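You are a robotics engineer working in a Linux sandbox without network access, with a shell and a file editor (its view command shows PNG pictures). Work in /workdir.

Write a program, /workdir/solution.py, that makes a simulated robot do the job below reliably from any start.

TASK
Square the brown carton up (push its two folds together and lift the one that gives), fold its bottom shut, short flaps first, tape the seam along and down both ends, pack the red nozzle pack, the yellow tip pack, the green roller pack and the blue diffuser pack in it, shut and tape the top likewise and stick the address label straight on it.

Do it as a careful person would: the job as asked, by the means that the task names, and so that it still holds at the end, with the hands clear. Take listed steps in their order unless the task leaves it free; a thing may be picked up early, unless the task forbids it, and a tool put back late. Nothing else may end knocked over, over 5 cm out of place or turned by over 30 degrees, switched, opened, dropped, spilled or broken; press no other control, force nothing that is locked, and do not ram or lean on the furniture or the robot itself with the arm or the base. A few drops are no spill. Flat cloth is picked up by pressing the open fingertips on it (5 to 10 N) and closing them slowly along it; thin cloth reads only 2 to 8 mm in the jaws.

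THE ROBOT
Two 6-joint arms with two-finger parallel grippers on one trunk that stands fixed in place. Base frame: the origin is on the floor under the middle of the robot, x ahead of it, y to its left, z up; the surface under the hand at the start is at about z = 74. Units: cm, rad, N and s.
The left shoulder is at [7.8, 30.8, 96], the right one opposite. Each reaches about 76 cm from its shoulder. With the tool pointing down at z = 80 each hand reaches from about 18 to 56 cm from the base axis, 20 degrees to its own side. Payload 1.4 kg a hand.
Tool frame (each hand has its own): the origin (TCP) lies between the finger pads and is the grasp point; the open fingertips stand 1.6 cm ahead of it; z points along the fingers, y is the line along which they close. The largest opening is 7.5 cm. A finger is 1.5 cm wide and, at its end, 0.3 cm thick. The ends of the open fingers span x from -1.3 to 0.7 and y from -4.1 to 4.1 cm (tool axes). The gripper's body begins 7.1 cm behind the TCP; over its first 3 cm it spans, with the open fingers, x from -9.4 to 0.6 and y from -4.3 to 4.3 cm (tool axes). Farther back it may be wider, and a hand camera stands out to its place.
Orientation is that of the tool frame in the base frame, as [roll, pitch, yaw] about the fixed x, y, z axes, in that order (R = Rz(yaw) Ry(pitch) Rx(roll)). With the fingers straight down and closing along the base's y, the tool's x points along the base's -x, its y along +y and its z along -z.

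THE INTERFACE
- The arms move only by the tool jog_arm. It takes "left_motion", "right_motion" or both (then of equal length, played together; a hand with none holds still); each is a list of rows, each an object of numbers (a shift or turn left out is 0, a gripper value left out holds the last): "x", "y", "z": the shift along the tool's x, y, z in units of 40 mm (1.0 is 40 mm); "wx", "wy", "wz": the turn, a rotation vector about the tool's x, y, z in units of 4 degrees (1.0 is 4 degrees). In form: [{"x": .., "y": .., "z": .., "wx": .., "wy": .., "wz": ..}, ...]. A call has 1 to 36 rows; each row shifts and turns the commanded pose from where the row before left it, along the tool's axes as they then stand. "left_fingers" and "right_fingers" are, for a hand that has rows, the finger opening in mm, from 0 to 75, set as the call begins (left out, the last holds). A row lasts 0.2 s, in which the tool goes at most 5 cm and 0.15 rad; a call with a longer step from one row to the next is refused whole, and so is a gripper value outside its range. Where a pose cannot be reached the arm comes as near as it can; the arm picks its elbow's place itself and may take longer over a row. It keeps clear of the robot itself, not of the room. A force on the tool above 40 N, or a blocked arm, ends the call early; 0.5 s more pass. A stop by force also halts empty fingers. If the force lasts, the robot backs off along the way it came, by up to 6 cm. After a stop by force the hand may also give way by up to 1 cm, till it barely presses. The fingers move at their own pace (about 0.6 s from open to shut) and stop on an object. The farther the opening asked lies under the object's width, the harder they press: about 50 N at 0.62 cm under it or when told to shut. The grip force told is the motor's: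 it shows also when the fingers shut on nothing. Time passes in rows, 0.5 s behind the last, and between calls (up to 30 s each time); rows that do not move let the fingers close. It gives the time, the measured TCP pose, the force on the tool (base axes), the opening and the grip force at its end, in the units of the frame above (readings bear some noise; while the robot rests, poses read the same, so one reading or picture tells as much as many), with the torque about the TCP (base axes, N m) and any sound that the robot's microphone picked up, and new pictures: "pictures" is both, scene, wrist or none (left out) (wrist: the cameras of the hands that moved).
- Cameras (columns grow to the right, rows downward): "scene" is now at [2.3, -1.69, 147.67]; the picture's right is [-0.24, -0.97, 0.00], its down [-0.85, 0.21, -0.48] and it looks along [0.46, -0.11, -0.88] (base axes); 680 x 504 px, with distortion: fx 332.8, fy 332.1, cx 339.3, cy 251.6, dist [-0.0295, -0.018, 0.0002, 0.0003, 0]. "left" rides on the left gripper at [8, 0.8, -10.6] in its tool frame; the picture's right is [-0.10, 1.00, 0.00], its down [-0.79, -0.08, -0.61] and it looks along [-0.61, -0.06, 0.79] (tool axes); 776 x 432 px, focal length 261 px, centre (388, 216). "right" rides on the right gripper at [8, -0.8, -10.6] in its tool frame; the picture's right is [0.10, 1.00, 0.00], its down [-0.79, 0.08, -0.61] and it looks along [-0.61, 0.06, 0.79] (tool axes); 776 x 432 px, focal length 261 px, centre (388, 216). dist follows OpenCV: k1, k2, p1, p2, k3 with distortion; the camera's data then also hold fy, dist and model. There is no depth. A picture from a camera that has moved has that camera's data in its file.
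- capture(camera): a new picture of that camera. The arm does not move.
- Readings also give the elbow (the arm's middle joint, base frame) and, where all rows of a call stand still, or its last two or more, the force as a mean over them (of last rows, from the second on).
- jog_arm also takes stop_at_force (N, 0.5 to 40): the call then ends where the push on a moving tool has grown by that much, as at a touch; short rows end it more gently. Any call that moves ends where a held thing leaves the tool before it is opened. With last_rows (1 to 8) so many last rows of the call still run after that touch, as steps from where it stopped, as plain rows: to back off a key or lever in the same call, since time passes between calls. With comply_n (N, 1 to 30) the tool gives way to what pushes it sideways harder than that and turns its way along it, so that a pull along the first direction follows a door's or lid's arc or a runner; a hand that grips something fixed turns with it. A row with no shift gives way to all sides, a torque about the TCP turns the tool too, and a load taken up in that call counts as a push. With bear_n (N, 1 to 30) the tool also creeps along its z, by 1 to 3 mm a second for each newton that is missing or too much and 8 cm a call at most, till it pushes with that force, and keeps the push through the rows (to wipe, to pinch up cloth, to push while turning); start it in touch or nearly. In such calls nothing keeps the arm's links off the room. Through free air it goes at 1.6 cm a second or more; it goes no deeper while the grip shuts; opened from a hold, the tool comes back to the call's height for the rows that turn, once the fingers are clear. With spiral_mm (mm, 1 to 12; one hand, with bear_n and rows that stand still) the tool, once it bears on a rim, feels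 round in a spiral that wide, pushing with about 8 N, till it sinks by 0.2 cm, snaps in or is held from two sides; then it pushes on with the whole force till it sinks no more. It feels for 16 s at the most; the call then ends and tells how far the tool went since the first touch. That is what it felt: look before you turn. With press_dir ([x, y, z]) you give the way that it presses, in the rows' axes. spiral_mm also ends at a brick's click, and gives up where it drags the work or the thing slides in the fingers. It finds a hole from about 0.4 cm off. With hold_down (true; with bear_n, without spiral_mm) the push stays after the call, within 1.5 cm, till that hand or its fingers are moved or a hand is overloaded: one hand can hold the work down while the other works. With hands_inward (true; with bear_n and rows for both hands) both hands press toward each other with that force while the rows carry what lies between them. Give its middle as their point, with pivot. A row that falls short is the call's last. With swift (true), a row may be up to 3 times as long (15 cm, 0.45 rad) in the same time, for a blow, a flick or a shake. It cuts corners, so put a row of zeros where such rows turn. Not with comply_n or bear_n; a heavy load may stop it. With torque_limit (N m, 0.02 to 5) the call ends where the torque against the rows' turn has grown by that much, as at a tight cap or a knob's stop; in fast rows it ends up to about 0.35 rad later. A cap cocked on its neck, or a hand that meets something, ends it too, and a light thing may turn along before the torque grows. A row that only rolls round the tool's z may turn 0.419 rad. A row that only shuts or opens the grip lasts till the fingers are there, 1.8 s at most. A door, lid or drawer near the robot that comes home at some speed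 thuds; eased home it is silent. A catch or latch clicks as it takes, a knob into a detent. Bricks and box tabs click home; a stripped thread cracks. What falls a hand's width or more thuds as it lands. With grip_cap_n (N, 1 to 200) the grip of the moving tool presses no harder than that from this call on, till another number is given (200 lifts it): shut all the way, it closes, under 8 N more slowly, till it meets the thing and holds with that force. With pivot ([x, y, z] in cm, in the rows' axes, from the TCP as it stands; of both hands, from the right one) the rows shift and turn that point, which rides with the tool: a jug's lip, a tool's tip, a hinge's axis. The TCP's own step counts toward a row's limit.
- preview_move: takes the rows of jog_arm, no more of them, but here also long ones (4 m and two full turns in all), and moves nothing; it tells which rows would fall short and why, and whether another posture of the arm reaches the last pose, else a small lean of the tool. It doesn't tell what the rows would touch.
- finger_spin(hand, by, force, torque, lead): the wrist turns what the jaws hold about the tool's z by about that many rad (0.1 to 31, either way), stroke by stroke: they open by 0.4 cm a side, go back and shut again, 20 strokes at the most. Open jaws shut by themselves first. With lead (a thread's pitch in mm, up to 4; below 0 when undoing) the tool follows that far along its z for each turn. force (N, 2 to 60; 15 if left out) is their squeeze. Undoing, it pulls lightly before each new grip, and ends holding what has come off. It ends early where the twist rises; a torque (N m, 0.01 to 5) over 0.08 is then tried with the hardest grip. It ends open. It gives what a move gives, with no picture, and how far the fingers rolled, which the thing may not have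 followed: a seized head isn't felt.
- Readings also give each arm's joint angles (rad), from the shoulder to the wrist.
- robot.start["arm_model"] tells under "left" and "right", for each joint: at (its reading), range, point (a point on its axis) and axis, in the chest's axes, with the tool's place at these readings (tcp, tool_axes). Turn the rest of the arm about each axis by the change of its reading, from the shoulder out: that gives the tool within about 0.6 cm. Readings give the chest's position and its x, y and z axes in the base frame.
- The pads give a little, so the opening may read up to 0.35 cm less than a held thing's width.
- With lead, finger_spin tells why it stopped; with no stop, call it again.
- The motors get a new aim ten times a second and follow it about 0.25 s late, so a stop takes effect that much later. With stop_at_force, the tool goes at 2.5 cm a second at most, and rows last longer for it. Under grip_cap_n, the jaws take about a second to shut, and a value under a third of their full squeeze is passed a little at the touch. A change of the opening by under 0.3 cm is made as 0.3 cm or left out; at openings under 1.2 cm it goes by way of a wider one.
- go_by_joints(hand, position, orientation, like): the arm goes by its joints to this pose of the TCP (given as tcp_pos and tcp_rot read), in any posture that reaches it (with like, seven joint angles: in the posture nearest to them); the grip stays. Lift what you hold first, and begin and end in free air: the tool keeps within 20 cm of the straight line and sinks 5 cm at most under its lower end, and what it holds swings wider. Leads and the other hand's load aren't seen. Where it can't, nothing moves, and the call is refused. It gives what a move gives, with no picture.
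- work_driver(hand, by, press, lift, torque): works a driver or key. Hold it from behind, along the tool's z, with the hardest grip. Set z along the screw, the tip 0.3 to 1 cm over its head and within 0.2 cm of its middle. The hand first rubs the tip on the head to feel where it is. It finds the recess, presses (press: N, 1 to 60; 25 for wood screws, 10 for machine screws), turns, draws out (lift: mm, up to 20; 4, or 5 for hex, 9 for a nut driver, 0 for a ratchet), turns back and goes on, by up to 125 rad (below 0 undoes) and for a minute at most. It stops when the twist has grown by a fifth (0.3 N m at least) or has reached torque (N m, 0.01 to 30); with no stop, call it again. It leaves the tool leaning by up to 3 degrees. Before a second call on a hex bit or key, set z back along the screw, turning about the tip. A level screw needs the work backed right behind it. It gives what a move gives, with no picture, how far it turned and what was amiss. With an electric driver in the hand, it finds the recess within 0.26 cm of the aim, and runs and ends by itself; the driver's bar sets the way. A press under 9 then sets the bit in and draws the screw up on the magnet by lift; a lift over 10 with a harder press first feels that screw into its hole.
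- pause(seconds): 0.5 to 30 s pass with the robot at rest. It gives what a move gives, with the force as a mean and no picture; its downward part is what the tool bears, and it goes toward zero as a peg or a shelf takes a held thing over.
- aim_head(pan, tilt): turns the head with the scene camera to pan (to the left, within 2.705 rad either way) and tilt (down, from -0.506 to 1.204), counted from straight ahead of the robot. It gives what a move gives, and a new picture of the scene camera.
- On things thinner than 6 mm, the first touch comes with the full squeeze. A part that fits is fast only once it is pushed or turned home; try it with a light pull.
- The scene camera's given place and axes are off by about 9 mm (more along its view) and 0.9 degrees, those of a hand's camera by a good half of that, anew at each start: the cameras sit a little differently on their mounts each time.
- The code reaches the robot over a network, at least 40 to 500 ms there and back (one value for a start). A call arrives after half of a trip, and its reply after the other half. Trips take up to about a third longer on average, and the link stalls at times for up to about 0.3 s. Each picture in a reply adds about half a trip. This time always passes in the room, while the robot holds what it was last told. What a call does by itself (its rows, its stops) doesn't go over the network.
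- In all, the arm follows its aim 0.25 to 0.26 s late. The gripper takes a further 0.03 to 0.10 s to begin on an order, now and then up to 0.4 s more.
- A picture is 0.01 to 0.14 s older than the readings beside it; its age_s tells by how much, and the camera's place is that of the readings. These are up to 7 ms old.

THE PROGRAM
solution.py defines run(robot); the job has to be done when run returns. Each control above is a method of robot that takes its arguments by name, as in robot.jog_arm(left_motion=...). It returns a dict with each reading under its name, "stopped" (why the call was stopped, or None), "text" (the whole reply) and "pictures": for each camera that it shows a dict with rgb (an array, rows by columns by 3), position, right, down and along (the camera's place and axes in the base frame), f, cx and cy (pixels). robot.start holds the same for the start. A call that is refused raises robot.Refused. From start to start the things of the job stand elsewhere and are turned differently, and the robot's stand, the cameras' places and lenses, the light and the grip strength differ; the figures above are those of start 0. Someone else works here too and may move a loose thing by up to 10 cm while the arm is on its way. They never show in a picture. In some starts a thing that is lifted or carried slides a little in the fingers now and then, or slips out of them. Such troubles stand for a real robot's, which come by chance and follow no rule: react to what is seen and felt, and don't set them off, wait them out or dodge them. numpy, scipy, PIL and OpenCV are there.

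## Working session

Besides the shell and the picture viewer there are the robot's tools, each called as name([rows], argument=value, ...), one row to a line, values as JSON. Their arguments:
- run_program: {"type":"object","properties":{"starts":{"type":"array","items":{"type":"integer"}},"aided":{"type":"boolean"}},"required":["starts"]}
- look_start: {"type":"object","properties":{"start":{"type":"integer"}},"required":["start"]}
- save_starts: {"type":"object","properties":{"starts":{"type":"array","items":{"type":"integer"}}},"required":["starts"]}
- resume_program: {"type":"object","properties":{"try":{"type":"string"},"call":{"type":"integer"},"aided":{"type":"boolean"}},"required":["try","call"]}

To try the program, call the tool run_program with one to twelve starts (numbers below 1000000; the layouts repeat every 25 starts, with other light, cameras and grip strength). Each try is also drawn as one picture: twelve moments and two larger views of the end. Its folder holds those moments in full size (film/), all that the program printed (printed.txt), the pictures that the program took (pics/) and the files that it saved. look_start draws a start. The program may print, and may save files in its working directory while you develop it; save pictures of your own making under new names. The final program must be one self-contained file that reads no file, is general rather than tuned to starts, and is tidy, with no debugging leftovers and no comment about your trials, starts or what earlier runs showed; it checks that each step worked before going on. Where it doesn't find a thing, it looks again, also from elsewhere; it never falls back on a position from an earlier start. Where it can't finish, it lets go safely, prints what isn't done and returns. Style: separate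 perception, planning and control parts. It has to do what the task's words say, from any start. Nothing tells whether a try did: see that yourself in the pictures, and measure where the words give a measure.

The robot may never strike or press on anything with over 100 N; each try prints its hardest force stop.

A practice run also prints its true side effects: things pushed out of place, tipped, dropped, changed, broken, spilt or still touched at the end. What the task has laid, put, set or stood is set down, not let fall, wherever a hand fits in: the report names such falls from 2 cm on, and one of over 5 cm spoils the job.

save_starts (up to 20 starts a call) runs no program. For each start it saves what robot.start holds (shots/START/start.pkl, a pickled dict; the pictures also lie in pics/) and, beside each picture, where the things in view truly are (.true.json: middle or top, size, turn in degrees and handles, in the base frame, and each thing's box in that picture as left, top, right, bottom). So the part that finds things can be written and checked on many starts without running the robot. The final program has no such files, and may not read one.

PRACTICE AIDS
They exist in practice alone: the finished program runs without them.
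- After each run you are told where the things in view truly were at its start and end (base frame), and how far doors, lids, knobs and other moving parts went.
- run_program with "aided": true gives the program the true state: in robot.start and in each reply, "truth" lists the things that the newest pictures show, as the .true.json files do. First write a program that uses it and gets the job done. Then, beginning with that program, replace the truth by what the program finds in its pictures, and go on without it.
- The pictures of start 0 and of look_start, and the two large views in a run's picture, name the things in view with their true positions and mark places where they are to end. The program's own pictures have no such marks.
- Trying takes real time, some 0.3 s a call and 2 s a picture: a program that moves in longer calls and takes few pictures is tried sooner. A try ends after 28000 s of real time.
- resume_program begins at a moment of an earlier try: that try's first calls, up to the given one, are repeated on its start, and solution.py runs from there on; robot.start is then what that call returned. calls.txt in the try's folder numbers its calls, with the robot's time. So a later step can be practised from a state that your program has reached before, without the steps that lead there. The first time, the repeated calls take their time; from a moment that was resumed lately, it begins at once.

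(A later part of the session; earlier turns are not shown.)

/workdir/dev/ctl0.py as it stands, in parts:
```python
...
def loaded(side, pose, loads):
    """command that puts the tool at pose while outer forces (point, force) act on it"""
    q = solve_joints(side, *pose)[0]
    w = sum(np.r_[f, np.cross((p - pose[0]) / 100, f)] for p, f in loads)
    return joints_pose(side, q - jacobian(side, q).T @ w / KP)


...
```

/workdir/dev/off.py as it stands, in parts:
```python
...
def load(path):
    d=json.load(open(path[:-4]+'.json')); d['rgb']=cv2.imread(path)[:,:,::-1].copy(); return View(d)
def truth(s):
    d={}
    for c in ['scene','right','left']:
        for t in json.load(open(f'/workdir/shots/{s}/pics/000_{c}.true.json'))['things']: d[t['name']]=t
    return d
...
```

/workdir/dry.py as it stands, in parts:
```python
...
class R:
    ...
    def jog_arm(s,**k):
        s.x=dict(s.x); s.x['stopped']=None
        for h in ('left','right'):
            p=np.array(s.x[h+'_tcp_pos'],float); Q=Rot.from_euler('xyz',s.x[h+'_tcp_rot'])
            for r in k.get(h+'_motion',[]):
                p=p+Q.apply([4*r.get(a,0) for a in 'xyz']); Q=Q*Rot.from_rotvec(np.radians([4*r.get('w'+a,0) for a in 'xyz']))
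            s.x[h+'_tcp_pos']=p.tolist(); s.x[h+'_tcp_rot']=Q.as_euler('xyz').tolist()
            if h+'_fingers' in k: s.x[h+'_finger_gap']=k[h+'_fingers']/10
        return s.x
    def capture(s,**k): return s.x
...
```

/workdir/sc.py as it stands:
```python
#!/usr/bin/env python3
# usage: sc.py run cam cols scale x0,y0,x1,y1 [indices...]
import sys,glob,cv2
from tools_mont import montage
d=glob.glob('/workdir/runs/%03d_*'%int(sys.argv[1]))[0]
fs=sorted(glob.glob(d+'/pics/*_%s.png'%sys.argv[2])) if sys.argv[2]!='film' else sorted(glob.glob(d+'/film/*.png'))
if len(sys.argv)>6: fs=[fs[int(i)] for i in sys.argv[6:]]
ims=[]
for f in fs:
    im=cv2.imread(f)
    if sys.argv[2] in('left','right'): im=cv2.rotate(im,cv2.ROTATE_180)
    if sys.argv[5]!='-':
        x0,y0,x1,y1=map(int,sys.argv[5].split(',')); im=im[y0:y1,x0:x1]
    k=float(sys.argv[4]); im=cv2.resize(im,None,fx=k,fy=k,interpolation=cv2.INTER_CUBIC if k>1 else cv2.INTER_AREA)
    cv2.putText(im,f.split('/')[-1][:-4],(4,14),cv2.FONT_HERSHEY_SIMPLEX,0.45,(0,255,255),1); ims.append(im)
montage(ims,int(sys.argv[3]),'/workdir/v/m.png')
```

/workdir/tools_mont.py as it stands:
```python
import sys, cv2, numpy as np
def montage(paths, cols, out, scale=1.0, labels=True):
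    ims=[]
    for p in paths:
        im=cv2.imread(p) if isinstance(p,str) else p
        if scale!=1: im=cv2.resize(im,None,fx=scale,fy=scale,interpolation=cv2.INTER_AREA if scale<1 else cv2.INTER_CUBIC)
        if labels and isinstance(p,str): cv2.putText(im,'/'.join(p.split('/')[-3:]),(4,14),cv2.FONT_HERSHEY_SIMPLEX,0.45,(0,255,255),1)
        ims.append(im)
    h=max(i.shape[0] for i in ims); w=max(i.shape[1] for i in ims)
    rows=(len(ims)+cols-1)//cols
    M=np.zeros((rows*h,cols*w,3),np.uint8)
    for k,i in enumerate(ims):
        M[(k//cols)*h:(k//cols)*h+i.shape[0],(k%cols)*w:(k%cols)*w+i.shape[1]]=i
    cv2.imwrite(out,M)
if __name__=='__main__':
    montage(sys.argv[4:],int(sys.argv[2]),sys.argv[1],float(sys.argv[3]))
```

resume_program(try="027_start5", call=69, aided=true)

```text
start 5: the program ran to its end; ended at 161 s after 12 calls; force stops 0; side effects: pk carton back is still touched; pk carton left top is still touched; picture: runs/029_start5/film.png
truly, at the start (base frame, cm): brown carton middle [43.0, -13.4, 74.2], turned -96.0 degrees; red nozzle pack middle [39.0, 21.1, 75.5], turned -96.0 degrees; brown carton inside top [38.5, -13.0, 81.8], turned -96.0 degrees; yellow tip pack middle [34.0, 10.4, 75.4], turned -117.0 degrees; green roller pack middle [51.1, 8.7, 75.6], turned 92.0 degrees; blue diffuser pack middle [47.7, 25.8, 75.5], turned -115.0 degrees; address label middle [67.2, 13.6, 81.5], turned -99.0 degrees; brown carton left bottom flap middle [34.9, -9.1, 74.8], turned to 0.0 degrees (shut 90.0, open 0.0); brown carton front bottom flap middle [34.1, -12.5, 74.2], turned to 0.0 degrees (shut 90.0, open 0.0); brown carton left wall middle [43.3, -9.9, 74.8], turned to 2.0 degrees (shut 90.0, open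 0.0); brown carton back bottom flap middle [32.7, -27.5, 75.1], turned to 0.0 degrees (shut 90.0, open 0.0); brown carton back wall middle [41.5, -28.3, 75.1], turned to 178.0 degrees (shut 90.0, open 0.0); brown carton left top flap middle [51.8, -10.7, 74.8], turned to 0.0 degrees (shut 90.0, open 0.0); brown carton front top flap middle [51.8, -14.3, 74.2], turned to 0.0 degrees (shut 90.0, open 0.0); brown carton back top flap middle [50.4, -29.2, 75.1], turned to 0.0 degrees (shut 90.0, open 0.0); red tape gun middle [56.8, -42.5, 76.9], turned 15.0 degrees
truly, at the end (base frame, cm): brown carton middle [42.2, -1.4, 80.8], turned -92.0 degrees; red nozzle pack middle [46.7, 44.9, 75.5], turned 2.0 degrees; yellow tip pack middle [56.4, 33.8, 75.4], turned 4.0 degrees; green roller pack middle [36.5, 44.6, 75.6], turned -177.0 degrees; blue diffuser pack middle [55.5, 44.7, 75.5], turned -175.0 degrees; address label middle [67.2, 13.6, 81.5], turned -99.0 degrees; brown carton left wall middle [42.6, 6.3, 95.1], turned to 118.5 degrees (shut 90.0, open 0.0); brown carton left top flap middle [51.0, 5.8, 95.1], turned to 1.1 degrees (shut 90.0, open 0.0); brown carton back wall middle [42.1, -3.9, 95.9], turned to 61.5 degrees (shut 90.0, open 0.0); brown carton left bottom flap middle [34.1, 6.6, 95.1], turned to -0.0 degrees (shut 90.0, open 0.0); brown carton right wall middle [41.8, -11.6, 81.7], turned to 118.5 degrees (shut 90.0, open 0.0); brown carton back top flap middle [51.0, -4.3, 95.9], turned to 0.0 degrees (shut 90.0, open 0.0); brown carton right top flap middle [50.3, -11.9, 81.7], turned to -0.0 degrees (shut 90.0, open 0.0); brown carton back bottom flap middle [33.2, -3.5, 95.9], turned to 0.0 degrees (shut 90.0, open 0.0); brown carton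 right bottom flap middle [33.3, -11.2, 81.6], turned to -0.0 degrees (shut 90.0, open 0.0); brown carton front top flap middle [51.1, -1.8, 80.8], turned to 0.0 degrees (shut 90.0, open 0.0)
truly, parts that move: brown carton left bottom flap turns from 90 (shut) to 0 (open) degrees: 0 at the start, 0 to 0 on the way, -0 at the end; brown carton front bottom flap turns from 90 (shut) to 0 (open) degrees: 0 at the start, 0 to 0.1 on the way, 0.1 at the end; brown carton left wall turns from 90 (shut) to 0 (open) degrees: 2 at the start, 2 to 131.6 on the way, 118.5 at the end; brown carton back bottom flap turns from 90 (shut) to 0 (open) degrees: 0 at the start, 0 to 0 on the way, 0 at the end; brown carton back wall turns from 90 (shut) to 0 (open) degrees: 178 at the start, 48.4 to 178 on the way, 61.5 at the end; brown carton left top flap turns from 90 (shut) to 0 (open) degrees: 0 at the start, 0 to 1.1 on the way, 1.1 at the end; brown carton front top flap turns from 90 (shut) to 0 (open) degrees: 0 at the start, 0 to 0 on the way, 0 at the end; brown carton back top flap turns from 90 (shut) to 0 (open) degrees: 0 at the start, 0 to 0 on the way, 0 at the end
   #1 ([45.2, 1.1, 74.2], -103.0, 0) {'rw': 109.8, 'lw': 109.8, 'rbof': -0.0, 'lbof': -0.0, 'ltf': -0.0, 'rtf': -0.0, 'baw': 70.2, 'babof': 0.0, 'batf': 0.0, 'fbof': 0.1}
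#2 l [48.5 22.8 82.6] e [-0.12  0.17 -0.28] [-0.1  0.7 -0. ] F [2.3, 0.1, -2.2] g 0.0  
#2 r [ 42.3 -13.8  87.8] e [0.14 0.07 0.11] [ 0.1 -0.1 -0. ] F [1.5, 0.7, -0.9] g 0.44  
left (0.1975, (75, 62, 1))
right (np.float64(0.10162114308100205), (55, 62, -1))
!! unreachable left 29 30 -0.35 [-0.18  0.62  2.11 -0.09  0.14 -2.41]
#3 l [49.8 21.7 87.9] e [ 0.69  0.55 -2.66] [-1.9 20.1  4.7] F [0.4, 0.5, -0.6] g 6.99  
#3 r [ 40.2 -19.3  88. ] e [ 1.07  0.66 -0.28] [-4.  -0.2  0.3] F [1.6, 0.7, -1.4] g 6.99  
!! unreachable left 0 3 -0.11 [-0.14  0.68  2.2  -0.47  0.16 -2.17]
#4 l [48.7 16.8 81.9] e [-0.71  0.33 -1.13] [-2.1 19.2  4.4] F [0.3, 0.4, 1.3] g 6.99  
#4 r [ 41.4 -14.4  82. ] e [ 1.    0.3  -0.39] [-3.8 -0.2  0.5] F [-0.9, -0.6, -0.5] g 6.99  
   #5 ([45.6, 1.7, 74.2], -102.0, 0) {'rw': 87.3, 'lw': 87.3, 'lbof': -0.0, 'rbof': -0.0, 'rtf': -0.0, 'ltf': -0.0, 'baw': 92.7, 'fbof': 0.1, 'babof': 0.0, 'batf': 0.0}
#6 l [45.9 11.4 82.1] e [ 1.88  2.55 -0.45] [-1.3 17.8 11. ] F [0.6, 8.8, 0.2] g 6.96  
#6 r [ 41.5 -10.   82.6] e [ 1.85 -1.23 -1.49] [-4.8  0.9 -3.2] F [-2.3, -7.5, -1.6] g 6.99  
gap -0.24651470118466712 [ 0.63  0.14 -0.52]
#7 l [44.7 10.3 82.2] e [3.4  3.53 0.17] [-1.6 15.8 15. ] F [2.2, 10.4, -3.5] g 6.96  
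#7 r [41.1 -9.4 83. ] e [ 2.18 -1.88 -1.94] [-5.8  1.3 -4.9] F [-2.4, -11.1, -0.2] g 6.99  
   #8 ([46.7, 0.7, 74.8], -99.0, 3) {'lw': 97.8, 'rw': 97.8, 'rbof': -0.0, 'lbof': -0.0, 'ltf': -0.0, 'rtf': -0.0, 'baw': 82.2, 'fbof': 0.1, 'babof': 0.0, 'batf': 0.0}
#9 l [44.9 10.2 91.3] e [ 3.63  0.98 -1.3 ] [-1.6 19.6  6.5] F [-1.0, 0.3, -2.6] g 6.99  
#9 r [41.2 -9.4 91.9] e [ 1.06  0.52 -1.29] [-3.9  0.2 -0. ] F [0.4, -1.1, -1.4] g 6.99  
   #10 ([45.0, -1.4, 79.0], -106.0, 26) {'lw': 131.0, 'lbof': -0.0, 'rw': 131.0, 'ltf': -0.0, 'baw': 49.0, 'rbof': -0.0, 'rtf': -0.0, 'babof': 0.0, 'batf': 0.0, 'fbof': 0.1}
#11 l [40.4  6.8 92.6] e [4.82 0.91 1.17] [-1.5 17.3  5.7] F [-0.1, 2.4, 1.1] g 6.99  
#11 r [ 40.9 -13.9  91.4] e [2.01 0.66 1.23] [-0.8 -2.  -1.9] F [-3.2, -1.3, 5.0] g 6.99  
   #12 ([42.2, -1.4, 80.8], -92.0, 37) {'lw': 118.5, 'ltf': 1.1, 'baw': 61.5, 'lbof': -0.0, 'rw': 118.5, 'batf': 0.0, 'rtf': -0.0, 'babof': 0.0, 'rbof': -0.0}
```

```bash
mkdir -p /workdir/src && cd /workdir && cat > src/a_geometry.py <<'E'
import math
from collections import namedtuple

import cv2
import numpy as np
from scipy import optimize
from scipy.spatial.transform import Rotation

# =====================================================================================================================
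# Geometry: frames, the arms' kinematics and the sizes of the things. Lengths are in cm, angles in degrees unless said.
# =====================================================================================================================

AHEAD, LEFT, UP = np.eye(3)
TABLE = 74.0
SIDES = ("left", "right")
INWARD = {"left": -1.0, "right": 1.0}

Pose = namedtuple("Pose", "p R")
Block = namedtuple("Block", "centre R half")


def vec(*values):
    return np.array(values, float)


def norm(v):
    return float(np.linalg.norm(v))


def unit(v):
    return np.asarray(v, float) / norm(v)


def sin(angle):
    return math.sin(math.radians(angle))


def cos(angle):
    return math.cos(math.radians(angle))


def wrap(angle, period=360.0):
    return (angle + period / 2) % period - period / 2


def rot_x(angle):
    c, s = cos(angle), sin(angle)
    return np.array([[1, 0, 0], [0, c, -s], [0, s, c]])


def rot_y(angle):
    c, s = cos(angle), sin(angle)
    return np.array([[c, 0, s], [0, 1, 0], [-s, 0, c]])


def rot_z(angle):
    c, s = cos(angle), sin(angle)
    return np.array([[c, -s, 0], [s, c, 0], [0, 0, 1]])


def turn_of(R):
    """The rotation vector (rad) of a rotation matrix."""
    return cv2.Rodrigues(np.asarray(R, float))[0].ravel()


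def turned_by(w):
    """The rotation matrix of a rotation vector (rad)."""
    return cv2.Rodrigues(np.asarray(w, float))[0]


def angle_between(Ra, Rb):
    return math.degrees(math.acos(np.clip((np.trace(Ra.T @ Rb) - 1) / 2, -1, 1)))


def pointing(pitch, yaw=0.0, roll=0.0):
    """Tool axes with the fingers down, then leaning forward by pitch and to the left by roll, then turned by yaw."""
    return rot_z(yaw) @ rot_x(roll) @ rot_y(-pitch) @ np.diag([-1.0, 1.0, -1.0])


def tool_axes(z, x):
    """Tool axes with the fingers along z and the camera's side towards x."""
    z = unit(z)
    x = unit(x - z * np.dot(x, z))
    return np.column_stack([x, np.cross(z, x), z])


TIP = vec(0.0, 0.0, 1.6)


def placing(point, R, offset=TIP):
    """The tool pose that puts a point of the hand (offset, in tool axes) on a point of the room."""
    return Pose(point - R @ offset, R)


def shifted(pose, shift):
    return Pose(pose.p + shift, pose.R)


def between(a, b, t):
    return Pose(a.p + (b.p - a.p) * t, a.R @ turned_by(turn_of(a.R.T @ b.R) * t))


# An arm's links, its joints' limits (rad) and their stiffness (N m / rad).
SHOULDER = {side: vec(6.01, -30.0 * INWARD[side], 96.02) for side in SIDES}
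SHOULDER_OUT, UPPER_ARM, FOREARM, FOREARM_BEND, WRIST_LINK, HAND_LINK, HAND_CRANK = 2.0, 26.4, 25.225, 0.24, 7.39, 16.64, 4.4
JOINT_LOW = vec(-2.583, -1.536, 0.035, -1.536, 0.035, -2.059)
JOINT_HIGH = vec(3.019, 2.059, 3.054, 1.536, 3.107, 2.059)
JOINT_STIFFNESS = vec(80, 80, 80, 10, 10, 10)


def solve_joints(side, pose):
    """The joint angles for a tool pose, and by how much (rad) the tightest joint stays within its limits."""
    m = INWARD[side]
    wrist = pose.p - HAND_LINK * pose.R[:, 2] - HAND_CRANK * pose.R[:, 0] - SHOULDER[side]
    pan = math.atan2(wrist[1], wrist[0])
    local = rot_z(-math.degrees(pan)) @ pose.R
    bend = math.asin(min(1.0, max(-1.0, -local[1, 2])))
    pitch = (math.atan2(local[0, 2], local[2, 2]) + 1.0) % (2 * math.pi) - 1.0
    roll = math.atan2(local[1, 0], local[1, 1])
    out = math.hypot(wrist[0], wrist[1]) - SHOULDER_OUT - WRIST_LINK * math.sin(pitch)
    high = wrist[2] - WRIST_LINK * math.cos(pitch)
    span = math.hypot(out, high)
    elbow = math.acos(min(1.0, max(-1.0, (span ** 2 - UPPER_ARM ** 2 - FOREARM ** 2) / (2 * UPPER_ARM * FOREARM))))
    lift = math.atan2(out, high) - math.atan2(FOREARM * math.sin(elbow), UPPER_ARM + FOREARM * math.cos(elbow))
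    q = vec(m * pan, lift, elbow + FOREARM_BEND, pitch - lift - elbow - FOREARM_BEND, math.pi / 2 + m * bend, m * roll)
    return q, min((q - JOINT_LOW).min(), (JOINT_HIGH - q).min(), (UPPER_ARM + FOREARM - span) / 12.0)


def arm_chain(side, q):
    """For joint angles: the places and axes of the six joints, and the tool pose."""
    m = INWARD[side]
    plane = rot_z(math.degrees(m * q[0]))
    pitch = q[1] + q[2] + q[3]
    places = [SHOULDER[side], SHOULDER[side] + SHOULDER_OUT * plane[:, 0]]
    for length, angle in ((UPPER_ARM, q[1]), (FOREARM, q[1] + q[2] - FOREARM_BEND), (WRIST_LINK, pitch)):
        places.append(places[-1] + length * (math.sin(angle) * plane[:, 0] + math.cos(angle) * UP))
    wrist = plane @ rot_y(math.degrees(pitch))
    R = wrist @ rot_x(math.degrees(m * (q[4] - math.pi / 2))) @ rot_z(math.degrees(m * q[5]))
    axes = [m * UP, plane[:, 1], plane[:, 1], plane[:, 1], m * wrist[:, 0], m * R[:, 2]]
    tool = Pose(places[4] + HAND_LINK * R[:, 2] + HAND_CRANK * R[:, 0], R)
    return np.array(places + [places[4]]), np.array(axes), tool


def reach_margin(side, *poses):
    return min(solve_joints(side, pose)[1] for pose in poses)


def within_reach(side, pose):
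    """The pose itself, or the one that the arm comes to with its joints held just within their limits."""
    q, margin = solve_joints(side, pose)
    if margin > 0.01:
        return pose
    q[2] = max(q[2], FOREARM_BEND + 0.12)
    return arm_chain(side, np.clip(q, JOINT_LOW + 0.012, JOINT_HIGH - 0.012))[2]


def bearing(side, pose, point, force):
    """The command under which the soft arm stands at a pose while the hand exerts a force (N) at a point."""
    q = solve_joints(side, pose)[0]
    places, axes, _ = arm_chain(side, q)
    torques = np.einsum("ij,ij->i", np.cross((point - places) / 100.0, force), axes)
    tool, moved = arm_chain(side, q)[2], arm_chain(side, q + torques / JOINT_STIFFNESS)[2]
    return Pose(pose.p + moved.p - tool.p, moved.R @ tool.R.T @ pose.R)
E
cat > src/c_planning.py <<'E'


# =====================================================================================================================
# Planning: what the hands would hit, and ways and holds that keep clear of it.
# =====================================================================================================================

def hand_balls(side, opening):
    """Balls (x, y, z, radius in tool axes) that cover the fingers, the gripper's body and the hand camera."""
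    balls = []
    for back in np.linspace(0.0, 8.7, 7):
        for x in np.linspace(0.6, -0.7 - back, 2 + int(back / 2)):
            for y in (opening / 2, opening / 2 + min(0.3 + 0.25 * back, 2.2)):
                balls += [(x, y, 1.6 - back, 0.0), (x, -y, 1.6 - back, 0.0)]
    balls += [(x, y, -8.6, 1.5) for x in (-8.0, -5.6, -3.2, -0.8) for y in (-3.0, 0.0, 3.0)]
    balls += [(-HAND_CRANK, 0.0, z, 3.3) for z in (-11.5, -14.0, -16.6)]
    y = -0.8 * INWARD[side]
    return np.array(balls + [(2.0, y, -11.5, 1.0), (4.5, y, -11.5, 1.0), (8.3, y, -11.2, 2.0)])


def arm_balls(side, pose, hand):
    """Balls (x, y, z, radius in the room) that cover a hand at a pose and its arm up to the elbow."""
    places, axes, _ = arm_chain(side, solve_joints(side, pose)[0])
    elbow, wrist, bend = places[2:5]
    links = [np.r_[wrist + (elbow - wrist) * t, 4.0] for t in (0.0, 0.25, 0.5, 0.75, 1.0)]
    links += [np.r_[point - 5.5 * INWARD[side] * axes[4], 3.5] for point in (bend, (bend + wrist) / 2)]
    return np.vstack([np.column_stack([pose.p + hand[:, :3] @ pose.R.T, hand[:, 3]]), links])


def block(centre, yaw, size):
    return Block(np.asarray(centre, float), rot_z(yaw), np.asarray(size, float) / 2)


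def clearance(balls, blocks):
    """The least distance between balls and blocks; below zero they overlap."""
    least = np.inf
    for centre, R, half in blocks:
        beyond = np.abs((balls[:, :3] - centre) @ R) - half
        distance = np.linalg.norm(np.maximum(beyond, 0), axis=1) + np.minimum(beyond.max(axis=1), 0)
        least = min(least, (distance - balls[:, 3]).min())
    return least


def ball_clearance(a, b):
    a, b = a[a[:, 3] > 0], b[::2]
    return (np.linalg.norm(a[:, None, :3] - b[None, :, :3], axis=2) - a[:, None, 3] - b[None, :, 3]).min()


TABLE_BLOCK = block((70.0, 0.0, TABLE - 10.0), 0.0, (110.0, 200.0, 20.0))
TRUNK_BLOCK = block((-2.0, 0.0, 110.0), 0.0, (16.0, 20.0, 90.0))


def joint_line(a, b):
    count = int(np.abs((b - a) * (12, 12, 8, 8, 8, 8)).max()) + 1
    return [a + (b - a) * (k + 1) / count for k in range(count)]


def plan_travel(side, start, goal, hand, blocks, other_arm, keep=3.0):
    """Tool poses from start to goal that keep clear of the blocks and the other arm, or None."""
    blocks = blocks + [TABLE_BLOCK, TRUNK_BLOCK]

    def room(pose):
        balls = arm_balls(side, pose, hand)
        return min(clearance(balls, blocks), ball_clearance(balls, other_arm) - 1.0)

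    ends = [(pose, room(pose)) for pose in (start, goal)]

    def free(a, b):
        for q in joint_line(a, b):
            pose = arm_chain(side, q)[2]
            need = min([keep] + [at - 0.2 + 0.2 * norm(pose.p - end.p) for end, at in ends])
            if room(pose) < need:
                return False
        return True

    random = np.random.default_rng(0)
    first, last = (np.clip(solve_joints(side, pose)[0], JOINT_LOW, JOINT_HIGH) for pose in (start, goal))
    trees = [[first]], [[last]]
    way = [first, last] if free(first, last) else None
    for attempt in range(600):
        if way:
            break
        grown, facing = trees[attempt % 2], trees[1 - attempt % 2]
        branch = grown[random.integers(len(grown))]
        pose = arm_chain(side, branch[-1])[2]
        step = (5 * UP - 4 * pose.R[:, 2]) * random.uniform(0, 2) + random.normal(0, 4, 3)
        q, margin = solve_joints(side, Pose(pose.p + step, turned_by(random.normal(0, 0.2, 3)) @ pose.R))
        if margin < 0.05 or not free(branch[-1], q):
            continue
        grown.append(branch + [q])
        nearest = min(facing, key=lambda b: norm(b[-1] - q))
        if free(q, nearest[-1]):
            way = (grown[-1] + nearest[::-1])[::1 - 2 * (attempt % 2)]
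    if not way:
        return None
    joints, at = [], 0
    while at < len(way) - 1:
        far = next(k for k in range(len(way) - 1, at, -1) if k == at + 1 or free(way[at], way[k]))
        joints += joint_line(way[at], way[far])
        at = far
    return [arm_chain(side, q)[2] for q in joints[:-1]] + [goal]
E
cat > src/d_control.py <<'E'


# =====================================================================================================================
# Control: moving the soft arms.
# =====================================================================================================================

class Trouble(Exception):
    """A step did not work."""


class Arms:
    """Keeps the commanded pose of both hands and turns tool poses into the robot's rows."""

    def __init__(self, robot):
        self.robot = robot
        self.reply = robot.start
        self.aim = {side: self.pose(side) for side in SIDES}
        self.load = {side: np.zeros((0, 4)) for side in SIDES}

    def pose(self, side):
        turn = Rotation.from_euler("xyz", self.reply[side + "_tcp_rot"]).as_matrix()
        return Pose(np.array(self.reply[side + "_tcp_pos"], float), turn)

    def point(self, side, offset=TIP):
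        p, R = self.pose(side)
        return p + R @ offset

    def opening(self, side):
        return float(self.reply[side + "_finger_gap"])

    def force(self, side):
        return np.array(self.reply[side + "_contact_force"], float)

    def hand(self, side, opening=None):
        return np.vstack([hand_balls(side, self.opening(side) if opening is None else opening), self.load[side]])

    def balls(self, side):
        return arm_balls(side, self.pose(side), self.hand(side))

    def send(self, paths, fingers, options):
        """One call of the robot. Returns whether it ran to its end."""
        call = dict(options)
        for side, path in paths.items():
            rows = []
            for a, b in zip([self.aim[side]] + path, path):
                step = np.r_[a.R.T @ (b.p - a.p), np.degrees(turn_of(a.R.T @ b.R))] / 4.0
                rows.append(dict(zip(("x", "y", "z", "wx", "wy", "wz"), map(float, step))))
            call[side + "_motion"] = rows
            self.aim[side] = path[-1]
        call.update({side + "_fingers": float(np.clip(10 * value, 0, 75)) for side, value in fingers.items()})
        self.reply = self.robot.jog_arm(**call)
        whole = not self.reply["stopped"] and not fell_short(self.reply["text"])
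        if not whole:
            self.aim.update({side: self.pose(side) for side in paths})
        return whole

    def move(self, goals, step=3.0, turn=7.0, fingers=None, wait=0, **options):
        """Moves hands in step along straight lines through their goals, at most step cm and turn degrees a row."""
        goals = {side: goal if isinstance(goal, list) else [goal] for side, goal in goals.items()}
        at = {side: self.aim[side] for side in goals}
        paths = {side: [] for side in goals}
        for k in range(max(map(len, goals.values()))):
            to = {side: goal[min(k, len(goal) - 1)] for side, goal in goals.items()}
            count = 1 + int(max(max(norm(to[s].p - at[s].p) / step, angle_between(at[s].R, to[s].R) / turn) for s in to))
            for side in to:
                paths[side] += [within_reach(side, between(at[side], to[side], (i + 1) / count)) for i in range(count)]
            at = to
        paths = {side: path + path[-1:] * wait for side, path in paths.items()}
        for first in range(0, len(paths[side]), 36):
            if not self.send({side: path[first:first + 36] for side, path in paths.items()}, fingers or {}, options):
                return False
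        return True

    def grip(self, side, opening, **options):
        return self.move({side: self.aim[side]}, fingers={side: opening}, wait=3, **options)

    def settle(self, goals, within=0.25, tries=3):
        """Takes out what the hands lag behind their goals in free air."""
        for _ in range(tries):
            again = {}
            for side, goal in goals.items():
                now, aim = self.pose(side), self.aim[side]
                if norm(goal.p - now.p) > within:
                    again[side] = Pose(aim.p + np.clip(goal.p - now.p, -1, 1), between(now, goal, 0.7).R @ now.R.T @ aim.R)
            if not again:
                break
            self.move(again, step=1.0, turn=3.0)

    def travel(self, side, goal, blocks, opening=None, keep=3.0):
        """Brings a hand to a pose by a way that keeps clear of the blocks and the other arm."""
        hand = self.hand(side, max(self.opening(side), opening or 0.0))
        way = plan_travel(side, self.aim[side], goal, hand, blocks, self.balls(SIDES[side == "left"]), keep)
        if way is None:
            raise Trouble(f"no free way for the {side} hand")
        if not self.move({side: way}, step=4.8, turn=8.2, fingers=None if opening is None else {side: opening}):
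            raise Trouble(f"the {side} hand was stopped on its way")

    def pause(self, seconds):
        self.reply = self.robot.pause(seconds=seconds)


def fell_short(text):
    return any(words in text for words in ("short", "reach"))
E
cat > dev/rig.py <<'E'


np.set_printoptions(precision=2, suppress=True, linewidth=170)
import pickle


class Rig(Arms):
    """dev: logging and truth"""
    def __init__(self, robot):
        super().__init__(robot)
        self.T = {}; self.n = 0; self.log = []; self.tlog = []; self.quiet = True
        self.note(robot.start)

    def send(self, paths, fingers, options):
        ok = super().send(paths, fingers, options)
        self.n += 1
        self.log.append((self.n, {s: tuple(a) for s, a in self.aim.items()}, {k: v for k, v in self.reply.items() if k != 'pictures'}))
        pickle.dump(self.log, open('log.pkl', 'wb'))
        self.note(self.reply)
        if not ok: print('#%d NOT WHOLE' % self.n, self.reply['stopped'], self.reply['text'][:300])
        if not self.quiet:
            for s in paths: self.report(s)
        return ok

    def move(self, goals, **k):
        for s, g in goals.items():
            m = [solve_joints(s, p) for p in (g if isinstance(g, list) else [g])]
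            i = int(np.argmin([x[1] for x in m]))
            if m[i][1] < 0: print('!! unreachable #%d' % (self.n + 1), s, i, len(m), round(m[i][1], 2), m[i][0])
        return super().move(goals, **k)

    def report(self, s):
        p, R = self.pose(s)
        print('#%d' % self.n, s[0], p.round(1), 'e', (p - self.aim[s].p).round(1), np.degrees(turn_of(R @ self.aim[s].R.T)).round(0), 'F', self.force(s), 'g', self.opening(s), self.reply.get('sound') or '')

    def pause(self, seconds):
        super().pause(seconds); self.n += 1

    def note(self, x):
        if x.get('truth'):
            self.T.update({t['name'].replace('brown carton ', ''): t for t in x['truth']})
            self.tlog.append((self.n, x['truth']))
            pickle.dump(self.tlog, open('truth.pkl', 'wb'))
            self.fresh = [t['name'].replace('brown carton ', '') for t in x['truth']]

    def snap(self, tag='', cam='scene', show=True):
        x = self.robot.capture(camera=cam)
        self.n += 1
        self.note(x)
        if show and x.get('truth'):
            c = self.T.get('brown carton')
            names = {'left wall': 'th'}
            print('  #%d' % self.n, tag, c and (c['centre'], c['yaw'], c['tilt']), ' '.join('%s=%.0f' % (names.get(k) or k[0] + k.split()[1][0].upper(), self.T[k]['now']) for k in sorted(self.fresh) if 'now' in self.T[k] and (k == 'left wall' or ('flap' in k and abs(self.T[k]['now']) > 1))))
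        return x

    def by(self, side, *d):
        return shifted(self.aim[side], vec(*d))

    def blocks(self):
        out = [block(t['centre'], t['yaw'], t['size']) for k, t in self.T.items() if 'pack' in k or 'gun' in k]
        if 'address label' in self.T:
            t = self.T['address label']; out.append(block(vec(*t['centre'][:2], 77.75) + rot_z(t['yaw']) @ vec(0, 1.4, 0), t['yaw'], (12, 14.5, 7.5)))
        return out


def seq(items):
    return {s: [i[s] for i in items] for s in items[0]}
E
cat > mk.sh <<'E'
cd /workdir; cat src/a_geometry.py dev/cam.py src/c_planning.py src/d_control.py dev/rig.py "$@" | sed 's/Rot\.from/Rotation.from/g' > solution.py
E
sed -i "s/s.x=dict(s.x); s.x\['stopped'\]=None/s.x=dict(s.x); s.x['stopped']=None; s.x['text']=''/" dry.py
python3 - <<'E'
import sys; sys.path.insert(0,'/workdir/dev')
import kin, numpy as np, time
exec(open('/workdir/dev/kin.py').read()); exec(open('/workdir/dev/ctl0.py').read())
old=dict(globals())
g={}; exec(open('/workdir/src/a_geometry.py').read()+open('/workdir/src/c_planning.py').read(),g)
for s in ('left','right'):
    R=g['pointing'](25,30,20); p=np.array([45,-5,85.]); P=g['Pose'](p,R)
    print(g['solve_joints'](s,P)[0]-solve_joints(s,p,R)[0], g['arm_chain'](s,g['solve_joints'](s,P)[0])[2].p-p)
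    f=np.array([3,8,-5.]); print(g['bearing'](s,P,p,f).p-loaded(s,(p,R),[(p,-f)])[0])
    P=g['Pose'](p,g['pointing'](0,0)); print(g['arm_balls'](s,P,g['hand_balls'](s,7))[-2:])
t=time.time(); h=g['hand_balls']('left',7)
for i in range(200): b=g['arm_balls']('left',P,h); g['clearance'](b,[g['TABLE_BLOCK']]*8); g['ball_clearance'](b,b)
print((time.time()-t)/200,len(b))
E
```

```text
[0. 0. 0. 0. 0. 0.] [-4.38  4.63 -1.35]
[ 3.83 -4.25  1.24]
[[ 50.9   -6.21 100.78   3.5 ]
 [ 50.9   -6.21 104.47   3.5 ]]
[0. 0. 0. 0. 0. 0.] [0. 0. 0.]
[-0. -0. -0.]
[[ 54.17  -2.25 101.64   3.5 ]
 [ 54.17  -2.25 105.34   3.5 ]]
0.0003375852108001709 129
```

```bash
cd /workdir && cat > dev/s_roll.py <<'E'


Hold = namedtuple("Hold", "pitch lean camera")


def clamp_axes(side, hold, turn):
    along, inward = rot_y(turn - hold.pitch) @ -UP, INWARD[side] * LEFT
    return tool_axes(along * cos(hold.lean) + inward * sin(hold.lean), (along * sin(hold.lean) - inward * cos(hold.lean)) * hold.camera)


def clamp_corner(hold):
    return vec(-0.7 if hold.camera > 0 else 0.5, 0.0, 1.6)


def clamp1(side, centre, yaw, turn, hold, gap=0.0, force=0.0):
    inward = rot_z(yaw) @ LEFT * INWARD[side]
    point = centre - inward * (11.35 + gap)
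    return bearing(side, placing(point, rot_z(yaw) @ clamp_axes(side, hold, turn), clamp_corner(hold)), point, inward * force)


def clamp(centre, yaw, turn, holds, gap=0.0, force=0.0):
    return {s: clamp1(s, centre, yaw, turn, holds[s], gap, force) for s in SIDES}


def plan_holds(path, F):
    holds = {}
    for s in SIDES:
        best = []
        for cam in (1, -1):
            for rho in (50, 56, 62):
                for psi in range(-50, 135, 5):
                    h = Hold(psi, rho, cam)
                    poses = [clamp1(s, *k, h, 0, F) for k in path] + [clamp1(s, *k, h, 3) for k in (path[0], path[-1])]
                    best.append((min(reach_margin(s, *poses), 0.15) - 0.0005 * abs(psi - 45 - path[-1][2] / 2) + 0.01 * cam, h))
        holds[s] = max(best)[1]
        print(s, max(best))
    return holds


def roll(r, C, yaw, size, E, eyaw, turn=90, F=10, opening=7.0, top=90.6):
    lift = vec(C[0], C[1], top); over = vec(E[0], E[1], top)
    path = [(C, yaw, 0)] + [(lift + (over - lift) * t, yaw + (eyaw - yaw) * t, turn * (0.1 + 0.9 * t)) for t in np.arange(0, 7) / 6] + [(E, eyaw, turn)]
    H = plan_holds(path, F)
    for s in SIDES:
        r.travel(s, clamp1(s, C, yaw, 0, H[s], 3), r.blocks() + [size], opening)
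    r.settle(clamp(C, yaw, 0, H, 3)); r.snap()
    r.quiet = False
    r.move(seq([clamp(*path[0], H), clamp(*path[0], H, -0.3, 6)]), step=1, turn=3)
    tips = {s: r.point(s, clamp_corner(H[s])) for s in SIDES}
    g = norm(tips['left'] - tips['right']) / 2 - 11.35
    print('gap', g, (tips['left'] + tips['right']) / 2 - C)
    r.move(clamp(*path[0], H, g, F), step=1, turn=3); r.snap()
    r.move(clamp(*path[1], H, g, F), step=1.5, turn=3); r.snap()
    r.move(seq([clamp(*k, H, g, F) for k in path[2:-1]]), step=1.5, turn=4); r.snap()
    r.move(clamp(*path[-1], H, g, F), step=0.7, turn=3); r.snap()
    r.move(seq([clamp(*path[-1], H, g), clamp(*path[-1], H, 3)]), step=1, turn=3); r.snap()
    r.quiet = True
E
cat > dev/e12.py <<'E'
def run(robot):
    r = Rig(robot)
    r.pause(0.5); r.snap()
    c = r.T['brown carton']; C=vec(*c['centre']); C[2]=81.85; yaw=c['yaw']+90
    roll(r,C,yaw,block(C,yaw,(25.1,23.5,15.7)),vec(41,-3,86.4),0)
E
./mk.sh dev/s_roll.py dev/e12.py && CARTON=45.3,1.2,-103 ./dry.py 5 27 4 | grep -E '!!|^left|^right|Error|Trouble|rror'; tail -8 runs/027_start5/calls.txt | head -1; sed -n 64,72p runs/027_start5/calls.txt
```

```text
left (0.1525, Hold(pitch=75, lean=62, camera=1))
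right (np.float64(0.05329660295026669), Hold(pitch=55, lean=62, camera=-1))
80 163.0 s jog_arm
64 115.1 s capture
65 117.5 s jog_arm
66 117.5 s capture
67 138.2 s pause
68 138.2 s capture
69 140.0 s jog_arm
70 143.6 s jog_arm
71 143.7 s capture
72 144.9 s jog_arm
```

resume_program(try="027_start5", call=70, aided=true)

```text
start 5: the program ran to its end; ended at 177 s after 18 calls; force stops 0; side effects: pk carton back top is still touched; pk carton right top is still touched; picture: runs/030_start5/film.png
truly, at the start (base frame, cm): brown carton middle [43.0, -13.4, 74.2], turned -96.0 degrees; red nozzle pack middle [39.0, 21.1, 75.5], turned -96.0 degrees; brown carton inside top [38.5, -13.0, 81.8], turned -96.0 degrees; yellow tip pack middle [34.0, 10.4, 75.4], turned -117.0 degrees; green roller pack middle [51.1, 8.7, 75.6], turned 92.0 degrees; blue diffuser pack middle [47.7, 25.8, 75.5], turned -115.0 degrees; address label middle [67.2, 13.6, 81.5], turned -99.0 degrees; brown carton left bottom flap middle [34.9, -9.1, 74.8], turned to 0.0 degrees (shut 90.0, open 0.0); brown carton front bottom flap middle [34.1, -12.5, 74.2], turned to 0.0 degrees (shut 90.0, open 0.0); brown carton left wall middle [43.3, -9.9, 74.8], turned to 2.0 degrees (shut 90.0, open 0.0); brown carton back bottom flap middle [32.7, -27.5, 75.1], turned to 0.0 degrees (shut 90.0, open 0.0); brown carton back wall middle [41.5, -28.3, 75.1], turned to 178.0 degrees (shut 90.0, open 0.0); brown carton left top flap middle [51.8, -10.7, 74.8], turned to 0.0 degrees (shut 90.0, open 0.0); brown carton front top flap middle [51.8, -14.3, 74.2], turned to 0.0 degrees (shut 90.0, open 0.0); brown carton back top flap middle [50.4, -29.2, 75.1], turned to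 0.0 degrees (shut 90.0, open 0.0); red tape gun middle [56.8, -42.5, 76.9], turned 15.0 degrees
truly, at the end (base frame, cm): brown carton middle [37.3, -5.0, 74.5], turned -93.0 degrees; red nozzle pack middle [46.7, 44.9, 75.5], turned 2.0 degrees; yellow tip pack middle [56.4, 33.8, 75.4], turned 4.0 degrees; green roller pack middle [36.5, 44.6, 75.6], turned -177.0 degrees; blue diffuser pack middle [55.5, 44.7, 75.5], turned -175.0 degrees; address label middle [67.2, 13.6, 81.5], turned -99.0 degrees; brown carton back top flap middle [46.7, -10.9, 87.6], turned to 9.3 degrees (shut 90.0, open 0.0); brown carton back wall middle [37.9, -10.4, 88.8], turned to 111.2 degrees (shut 90.0, open 0.0); brown carton right top flap middle [45.4, -19.4, 81.0], turned to -0.8 degrees (shut 90.0, open 0.0); brown carton left wall middle [38.2, 3.4, 81.8], turned to 68.8 degrees (shut 90.0, open 0.0); brown carton right wall middle [36.9, -18.9, 81.6], turned to 68.8 degrees (shut 90.0, open 0.0); brown carton left top flap middle [46.7, 3.0, 81.2], turned to -0.0 degrees (shut 90.0, open 0.0); brown carton left bottom flap middle [29.8, 3.9, 82.3], turned to -0.0 degrees (shut 90.0, open 0.0); brown carton back bottom flap middle [29.1, -9.9, 89.4], turned to 0.1 degrees (shut 90.0, open 0.0); brown carton right bottom flap middle [28.5, -18.4, 82.2], turned to -0.0 degrees (shut 90.0, open 0.0); brown carton front bottom flap middle [28.4, -4.5, 75.1], turned to 0.1 degrees (shut 90.0, open 0.0)
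truly, parts that move: brown carton left bottom flap turns from 90 (shut) to 0 (open) degrees: 0 at the start, 0 to 0 on the way, -0 at the end; brown carton front bottom flap turns from 90 (shut) to 0 (open) degrees: 0 at the start, 0 to 0.1 on the way, 0.1 at the end; brown carton left wall turns from 90 (shut) to 0 (open) degrees: 2 at the start, 2 to 131.6 on the way, 68.8 at the end; brown carton back bottom flap turns from 90 (shut) to 0 (open) degrees: 0 at the start, 0 to 0.1 on the way, 0.1 at the end; brown carton back wall turns from 90 (shut) to 0 (open) degrees: 178 at the start, 48.4 to 178 on the way, 111.2 at the end; brown carton left top flap turns from 90 (shut) to 0 (open) degrees: 0 at the start, 0 to 0 on the way, -0 at the end; brown carton front top flap turns from 90 (shut) to 0 (open) degrees: 0 at the start, 0 to 0 on the way, 0 at the end; brown carton back top flap turns from 90 (shut) to 0 (open) degrees: 0 at the start, 0 to 9.3 on the way, 9.3 at the end
  #2  ([45.3, 1.2, 74.2], -103.0, 0) th=87
left (0.1525, Hold(pitch=75, lean=62, camera=1))
right (np.float64(0.05329660295026669), Hold(pitch=55, lean=62, camera=-1))
  #7  ([45.3, 1.2, 74.2], -103.0, 0) th=87
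#8 l [47.7 13.5 82. ] e [ 1.4  1.8 -0. ] [ 0. -1.  4.] F [1.2 6.3 1. ] g 6.96 
#8 r [ 42.  -11.1  82.2] e [ 0.3 -1.1 -0.3] [-0.  1. -2.] F [-2.3 -5.4 -0.3] g 6.99 
gap -0.39307800464956166 [-0.31 -0.08  0.2 ]
#9 l [47.6 13.4 82.2] e [ 2.6  2.9 -0. ] [ 2. -2.  8.] F [ 2.1  7.  -2.5] g 6.96 
#9 r [ 42.  -11.1  82.3] e [ 0.6 -1.8 -0.7] [-1.  1. -3.] F [-2.2 -8.1 -1.1] g 6.99 
  #10  ([45.1, 1.1, 74.2], -103.0, 0) th=92
#11 l [46.3 12.1 90.8] e [ 1.1  1.6 -0.4] [ 2. -1.  4.] F [ 3.9  3.  -3. ] g 6.99 
#11 r [ 41.3 -10.2  91. ] e [-0.1 -0.8 -0.7] [-0.  1. -1.] F [ 0.  -3.4 -3.7] g 6.99 
  #12  ([42.7, 0.4, 78.6], -107.0, 24) th=119
#13 l [40.5  7.4 92.5] e [0.  0.4 0.1] [-0. -0.  0.] F [-5.1 -1.1 -1. ] g 6.96 
#13 r [ 41.8 -14.1  93.3] e [ 1.  -0.2  1.9] [ 3. -4. -2.] F [0.3 1.1 4.7] g 6.96 
  #14  ([37.5, -4.9, 74.2], -95.0, 0) bT=5 th=90
#15 l [40.6  7.4 88.6] e [0.1 0.5 0.4] [-0. -0.  0.] F [-0.2  0.8  0.7] g 6.96 
#15 r [ 43.2 -14.2  92.7] e [ 2.3 -0.3  5.5] [ 7. -6. -4.] F [-1.5 -0.7 15.7] g 6.92 
  #16  ([37.4, -5.0, 74.6], -94.0, 5) bT=6 th=90
#17 l [41.  13.2 86.6] e [-0.   0.1  0.1] [-1.  0. -0.] F [-1.1 -1.1  0.1] g 6.96 
#17 r [ 42.8 -19.6  91.4] e [ 1.6 -0.7  4.8] [ 6. -3. -5.] F [-2.5 -3.9 14.2] g 6.92 
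  #18  ([37.3, -5.0, 74.5], -93.0, 4) bT=9 th=69
```

```bash
cd /workdir && python3 - <<'E'
import pickle
for n,T in pickle.load(open('runs/030_start5/truth.pkl','rb')):
    print(n,[(t['name'][13:],t['centre']) for t in T if t['name'].endswith('wall')])
E
./sc.py 30 scene 3 1.9 250,130,540,400 -6 -5 -4; ls runs/030_start5/film | head -20
```

```text
0 [('left wall', [47.7, 11.7, 81.9]), ('right wall', [42.7, -10.1, 81.9]), ('back wall', [45.1, 0.5, 89.5])]
2 [('left wall', [47.7, 11.7, 81.9]), ('right wall', [42.7, -10.1, 81.9]), ('back wall', [45.1, 0.5, 89.5])]
3 [('left wall', [47.7, 11.7, 81.9]), ('right wall', [42.7, -10.1, 81.9]), ('back wall', [45.1, 0.5, 89.5])]
4 [('left wall', [47.7, 11.7, 81.9]), ('right wall', [42.7, -10.1, 81.9]), ('back wall', [45.1, 0.5, 89.5])]
5 [('right wall', [42.7, -10.1, 81.9]), ('left wall', [47.7, 11.7, 81.9]), ('back wall', [45.1, 0.5, 89.5])]
6 [('right wall', [42.7, -10.1, 81.9]), ('left wall', [47.7, 11.7, 81.9]), ('back wall', [45.1, 0.5, 89.5])]
7 [('right wall', [42.7, -10.1, 81.9]), ('left wall', [47.7, 11.7, 81.9]), ('back wall', [45.1, 0.5, 89.5])]
8 [('left wall', [47.7, 12.3, 81.9]), ('right wall', [42.7, -9.5, 81.9]), ('back wall', [45.2, 1.7, 89.5])]
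9 [('left wall', [47.6, 12.3, 81.9]), ('right wall', [42.6, -9.5, 81.9]), ('back wall', [45.2, 1.7, 89.5])]
10 [('left wall', [47.6, 12.3, 81.9]), ('right wall', [42.6, -9.5, 81.9]), ('back wall', [45.2, 1.7, 89.5])]
11 [('left wall', [46.0, 10.8, 90.7]), ('right wall', [39.8, -8.8, 81.8]), ('back wall', [43.1, 1.6, 93.9])]
12 [('left wall', [45.9, 10.7, 90.8]), ('right wall', [39.8, -8.8, 81.8]), ('back wall', [43.0, 1.6, 93.9])]
13 [('back wall', [37.5, -4.9, 89.5]), ('left wall', [38.5, 6.2, 81.9]), ('right wall', [36.6, -16.1, 81.9])]
14 [('back wall', [37.5, -4.9, 89.5]), ('left wall', [38.5, 6.2, 81.9]), ('right wall', [36.6, -16.1, 81.9])]
15 [('left wall', [38.9, 6.1, 82.3]), ('back wall', [38.8, -5.1, 89.9]), ('right wall', [37.3, -16.2, 82.3])]
16 [('left wall', [38.9, 6.1, 82.3]), ('back wall', [38.8, -5.1, 89.9]), ('right wall', [37.3, -16.2, 82.3])]
17 [('back wall', [37.9, -10.4, 88.8]), ('left wall', [38.2, 3.4, 81.8]), ('right wall', [36.9, -18.9, 81.6])]
18 [('back wall', [37.9, -10.4, 88.8]), ('left wall', [38.2, 3.4, 81.8]), ('right wall', [36.9, -18.9, 81.6])]
00_115s.png
01_138s.png
02_145s.png
03_154s.png
04_161s.png
05_165s.png
06_165s.png
07_167s.png
08_172s.png
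09_174s.png
10_177s.png
11_177s.png
```

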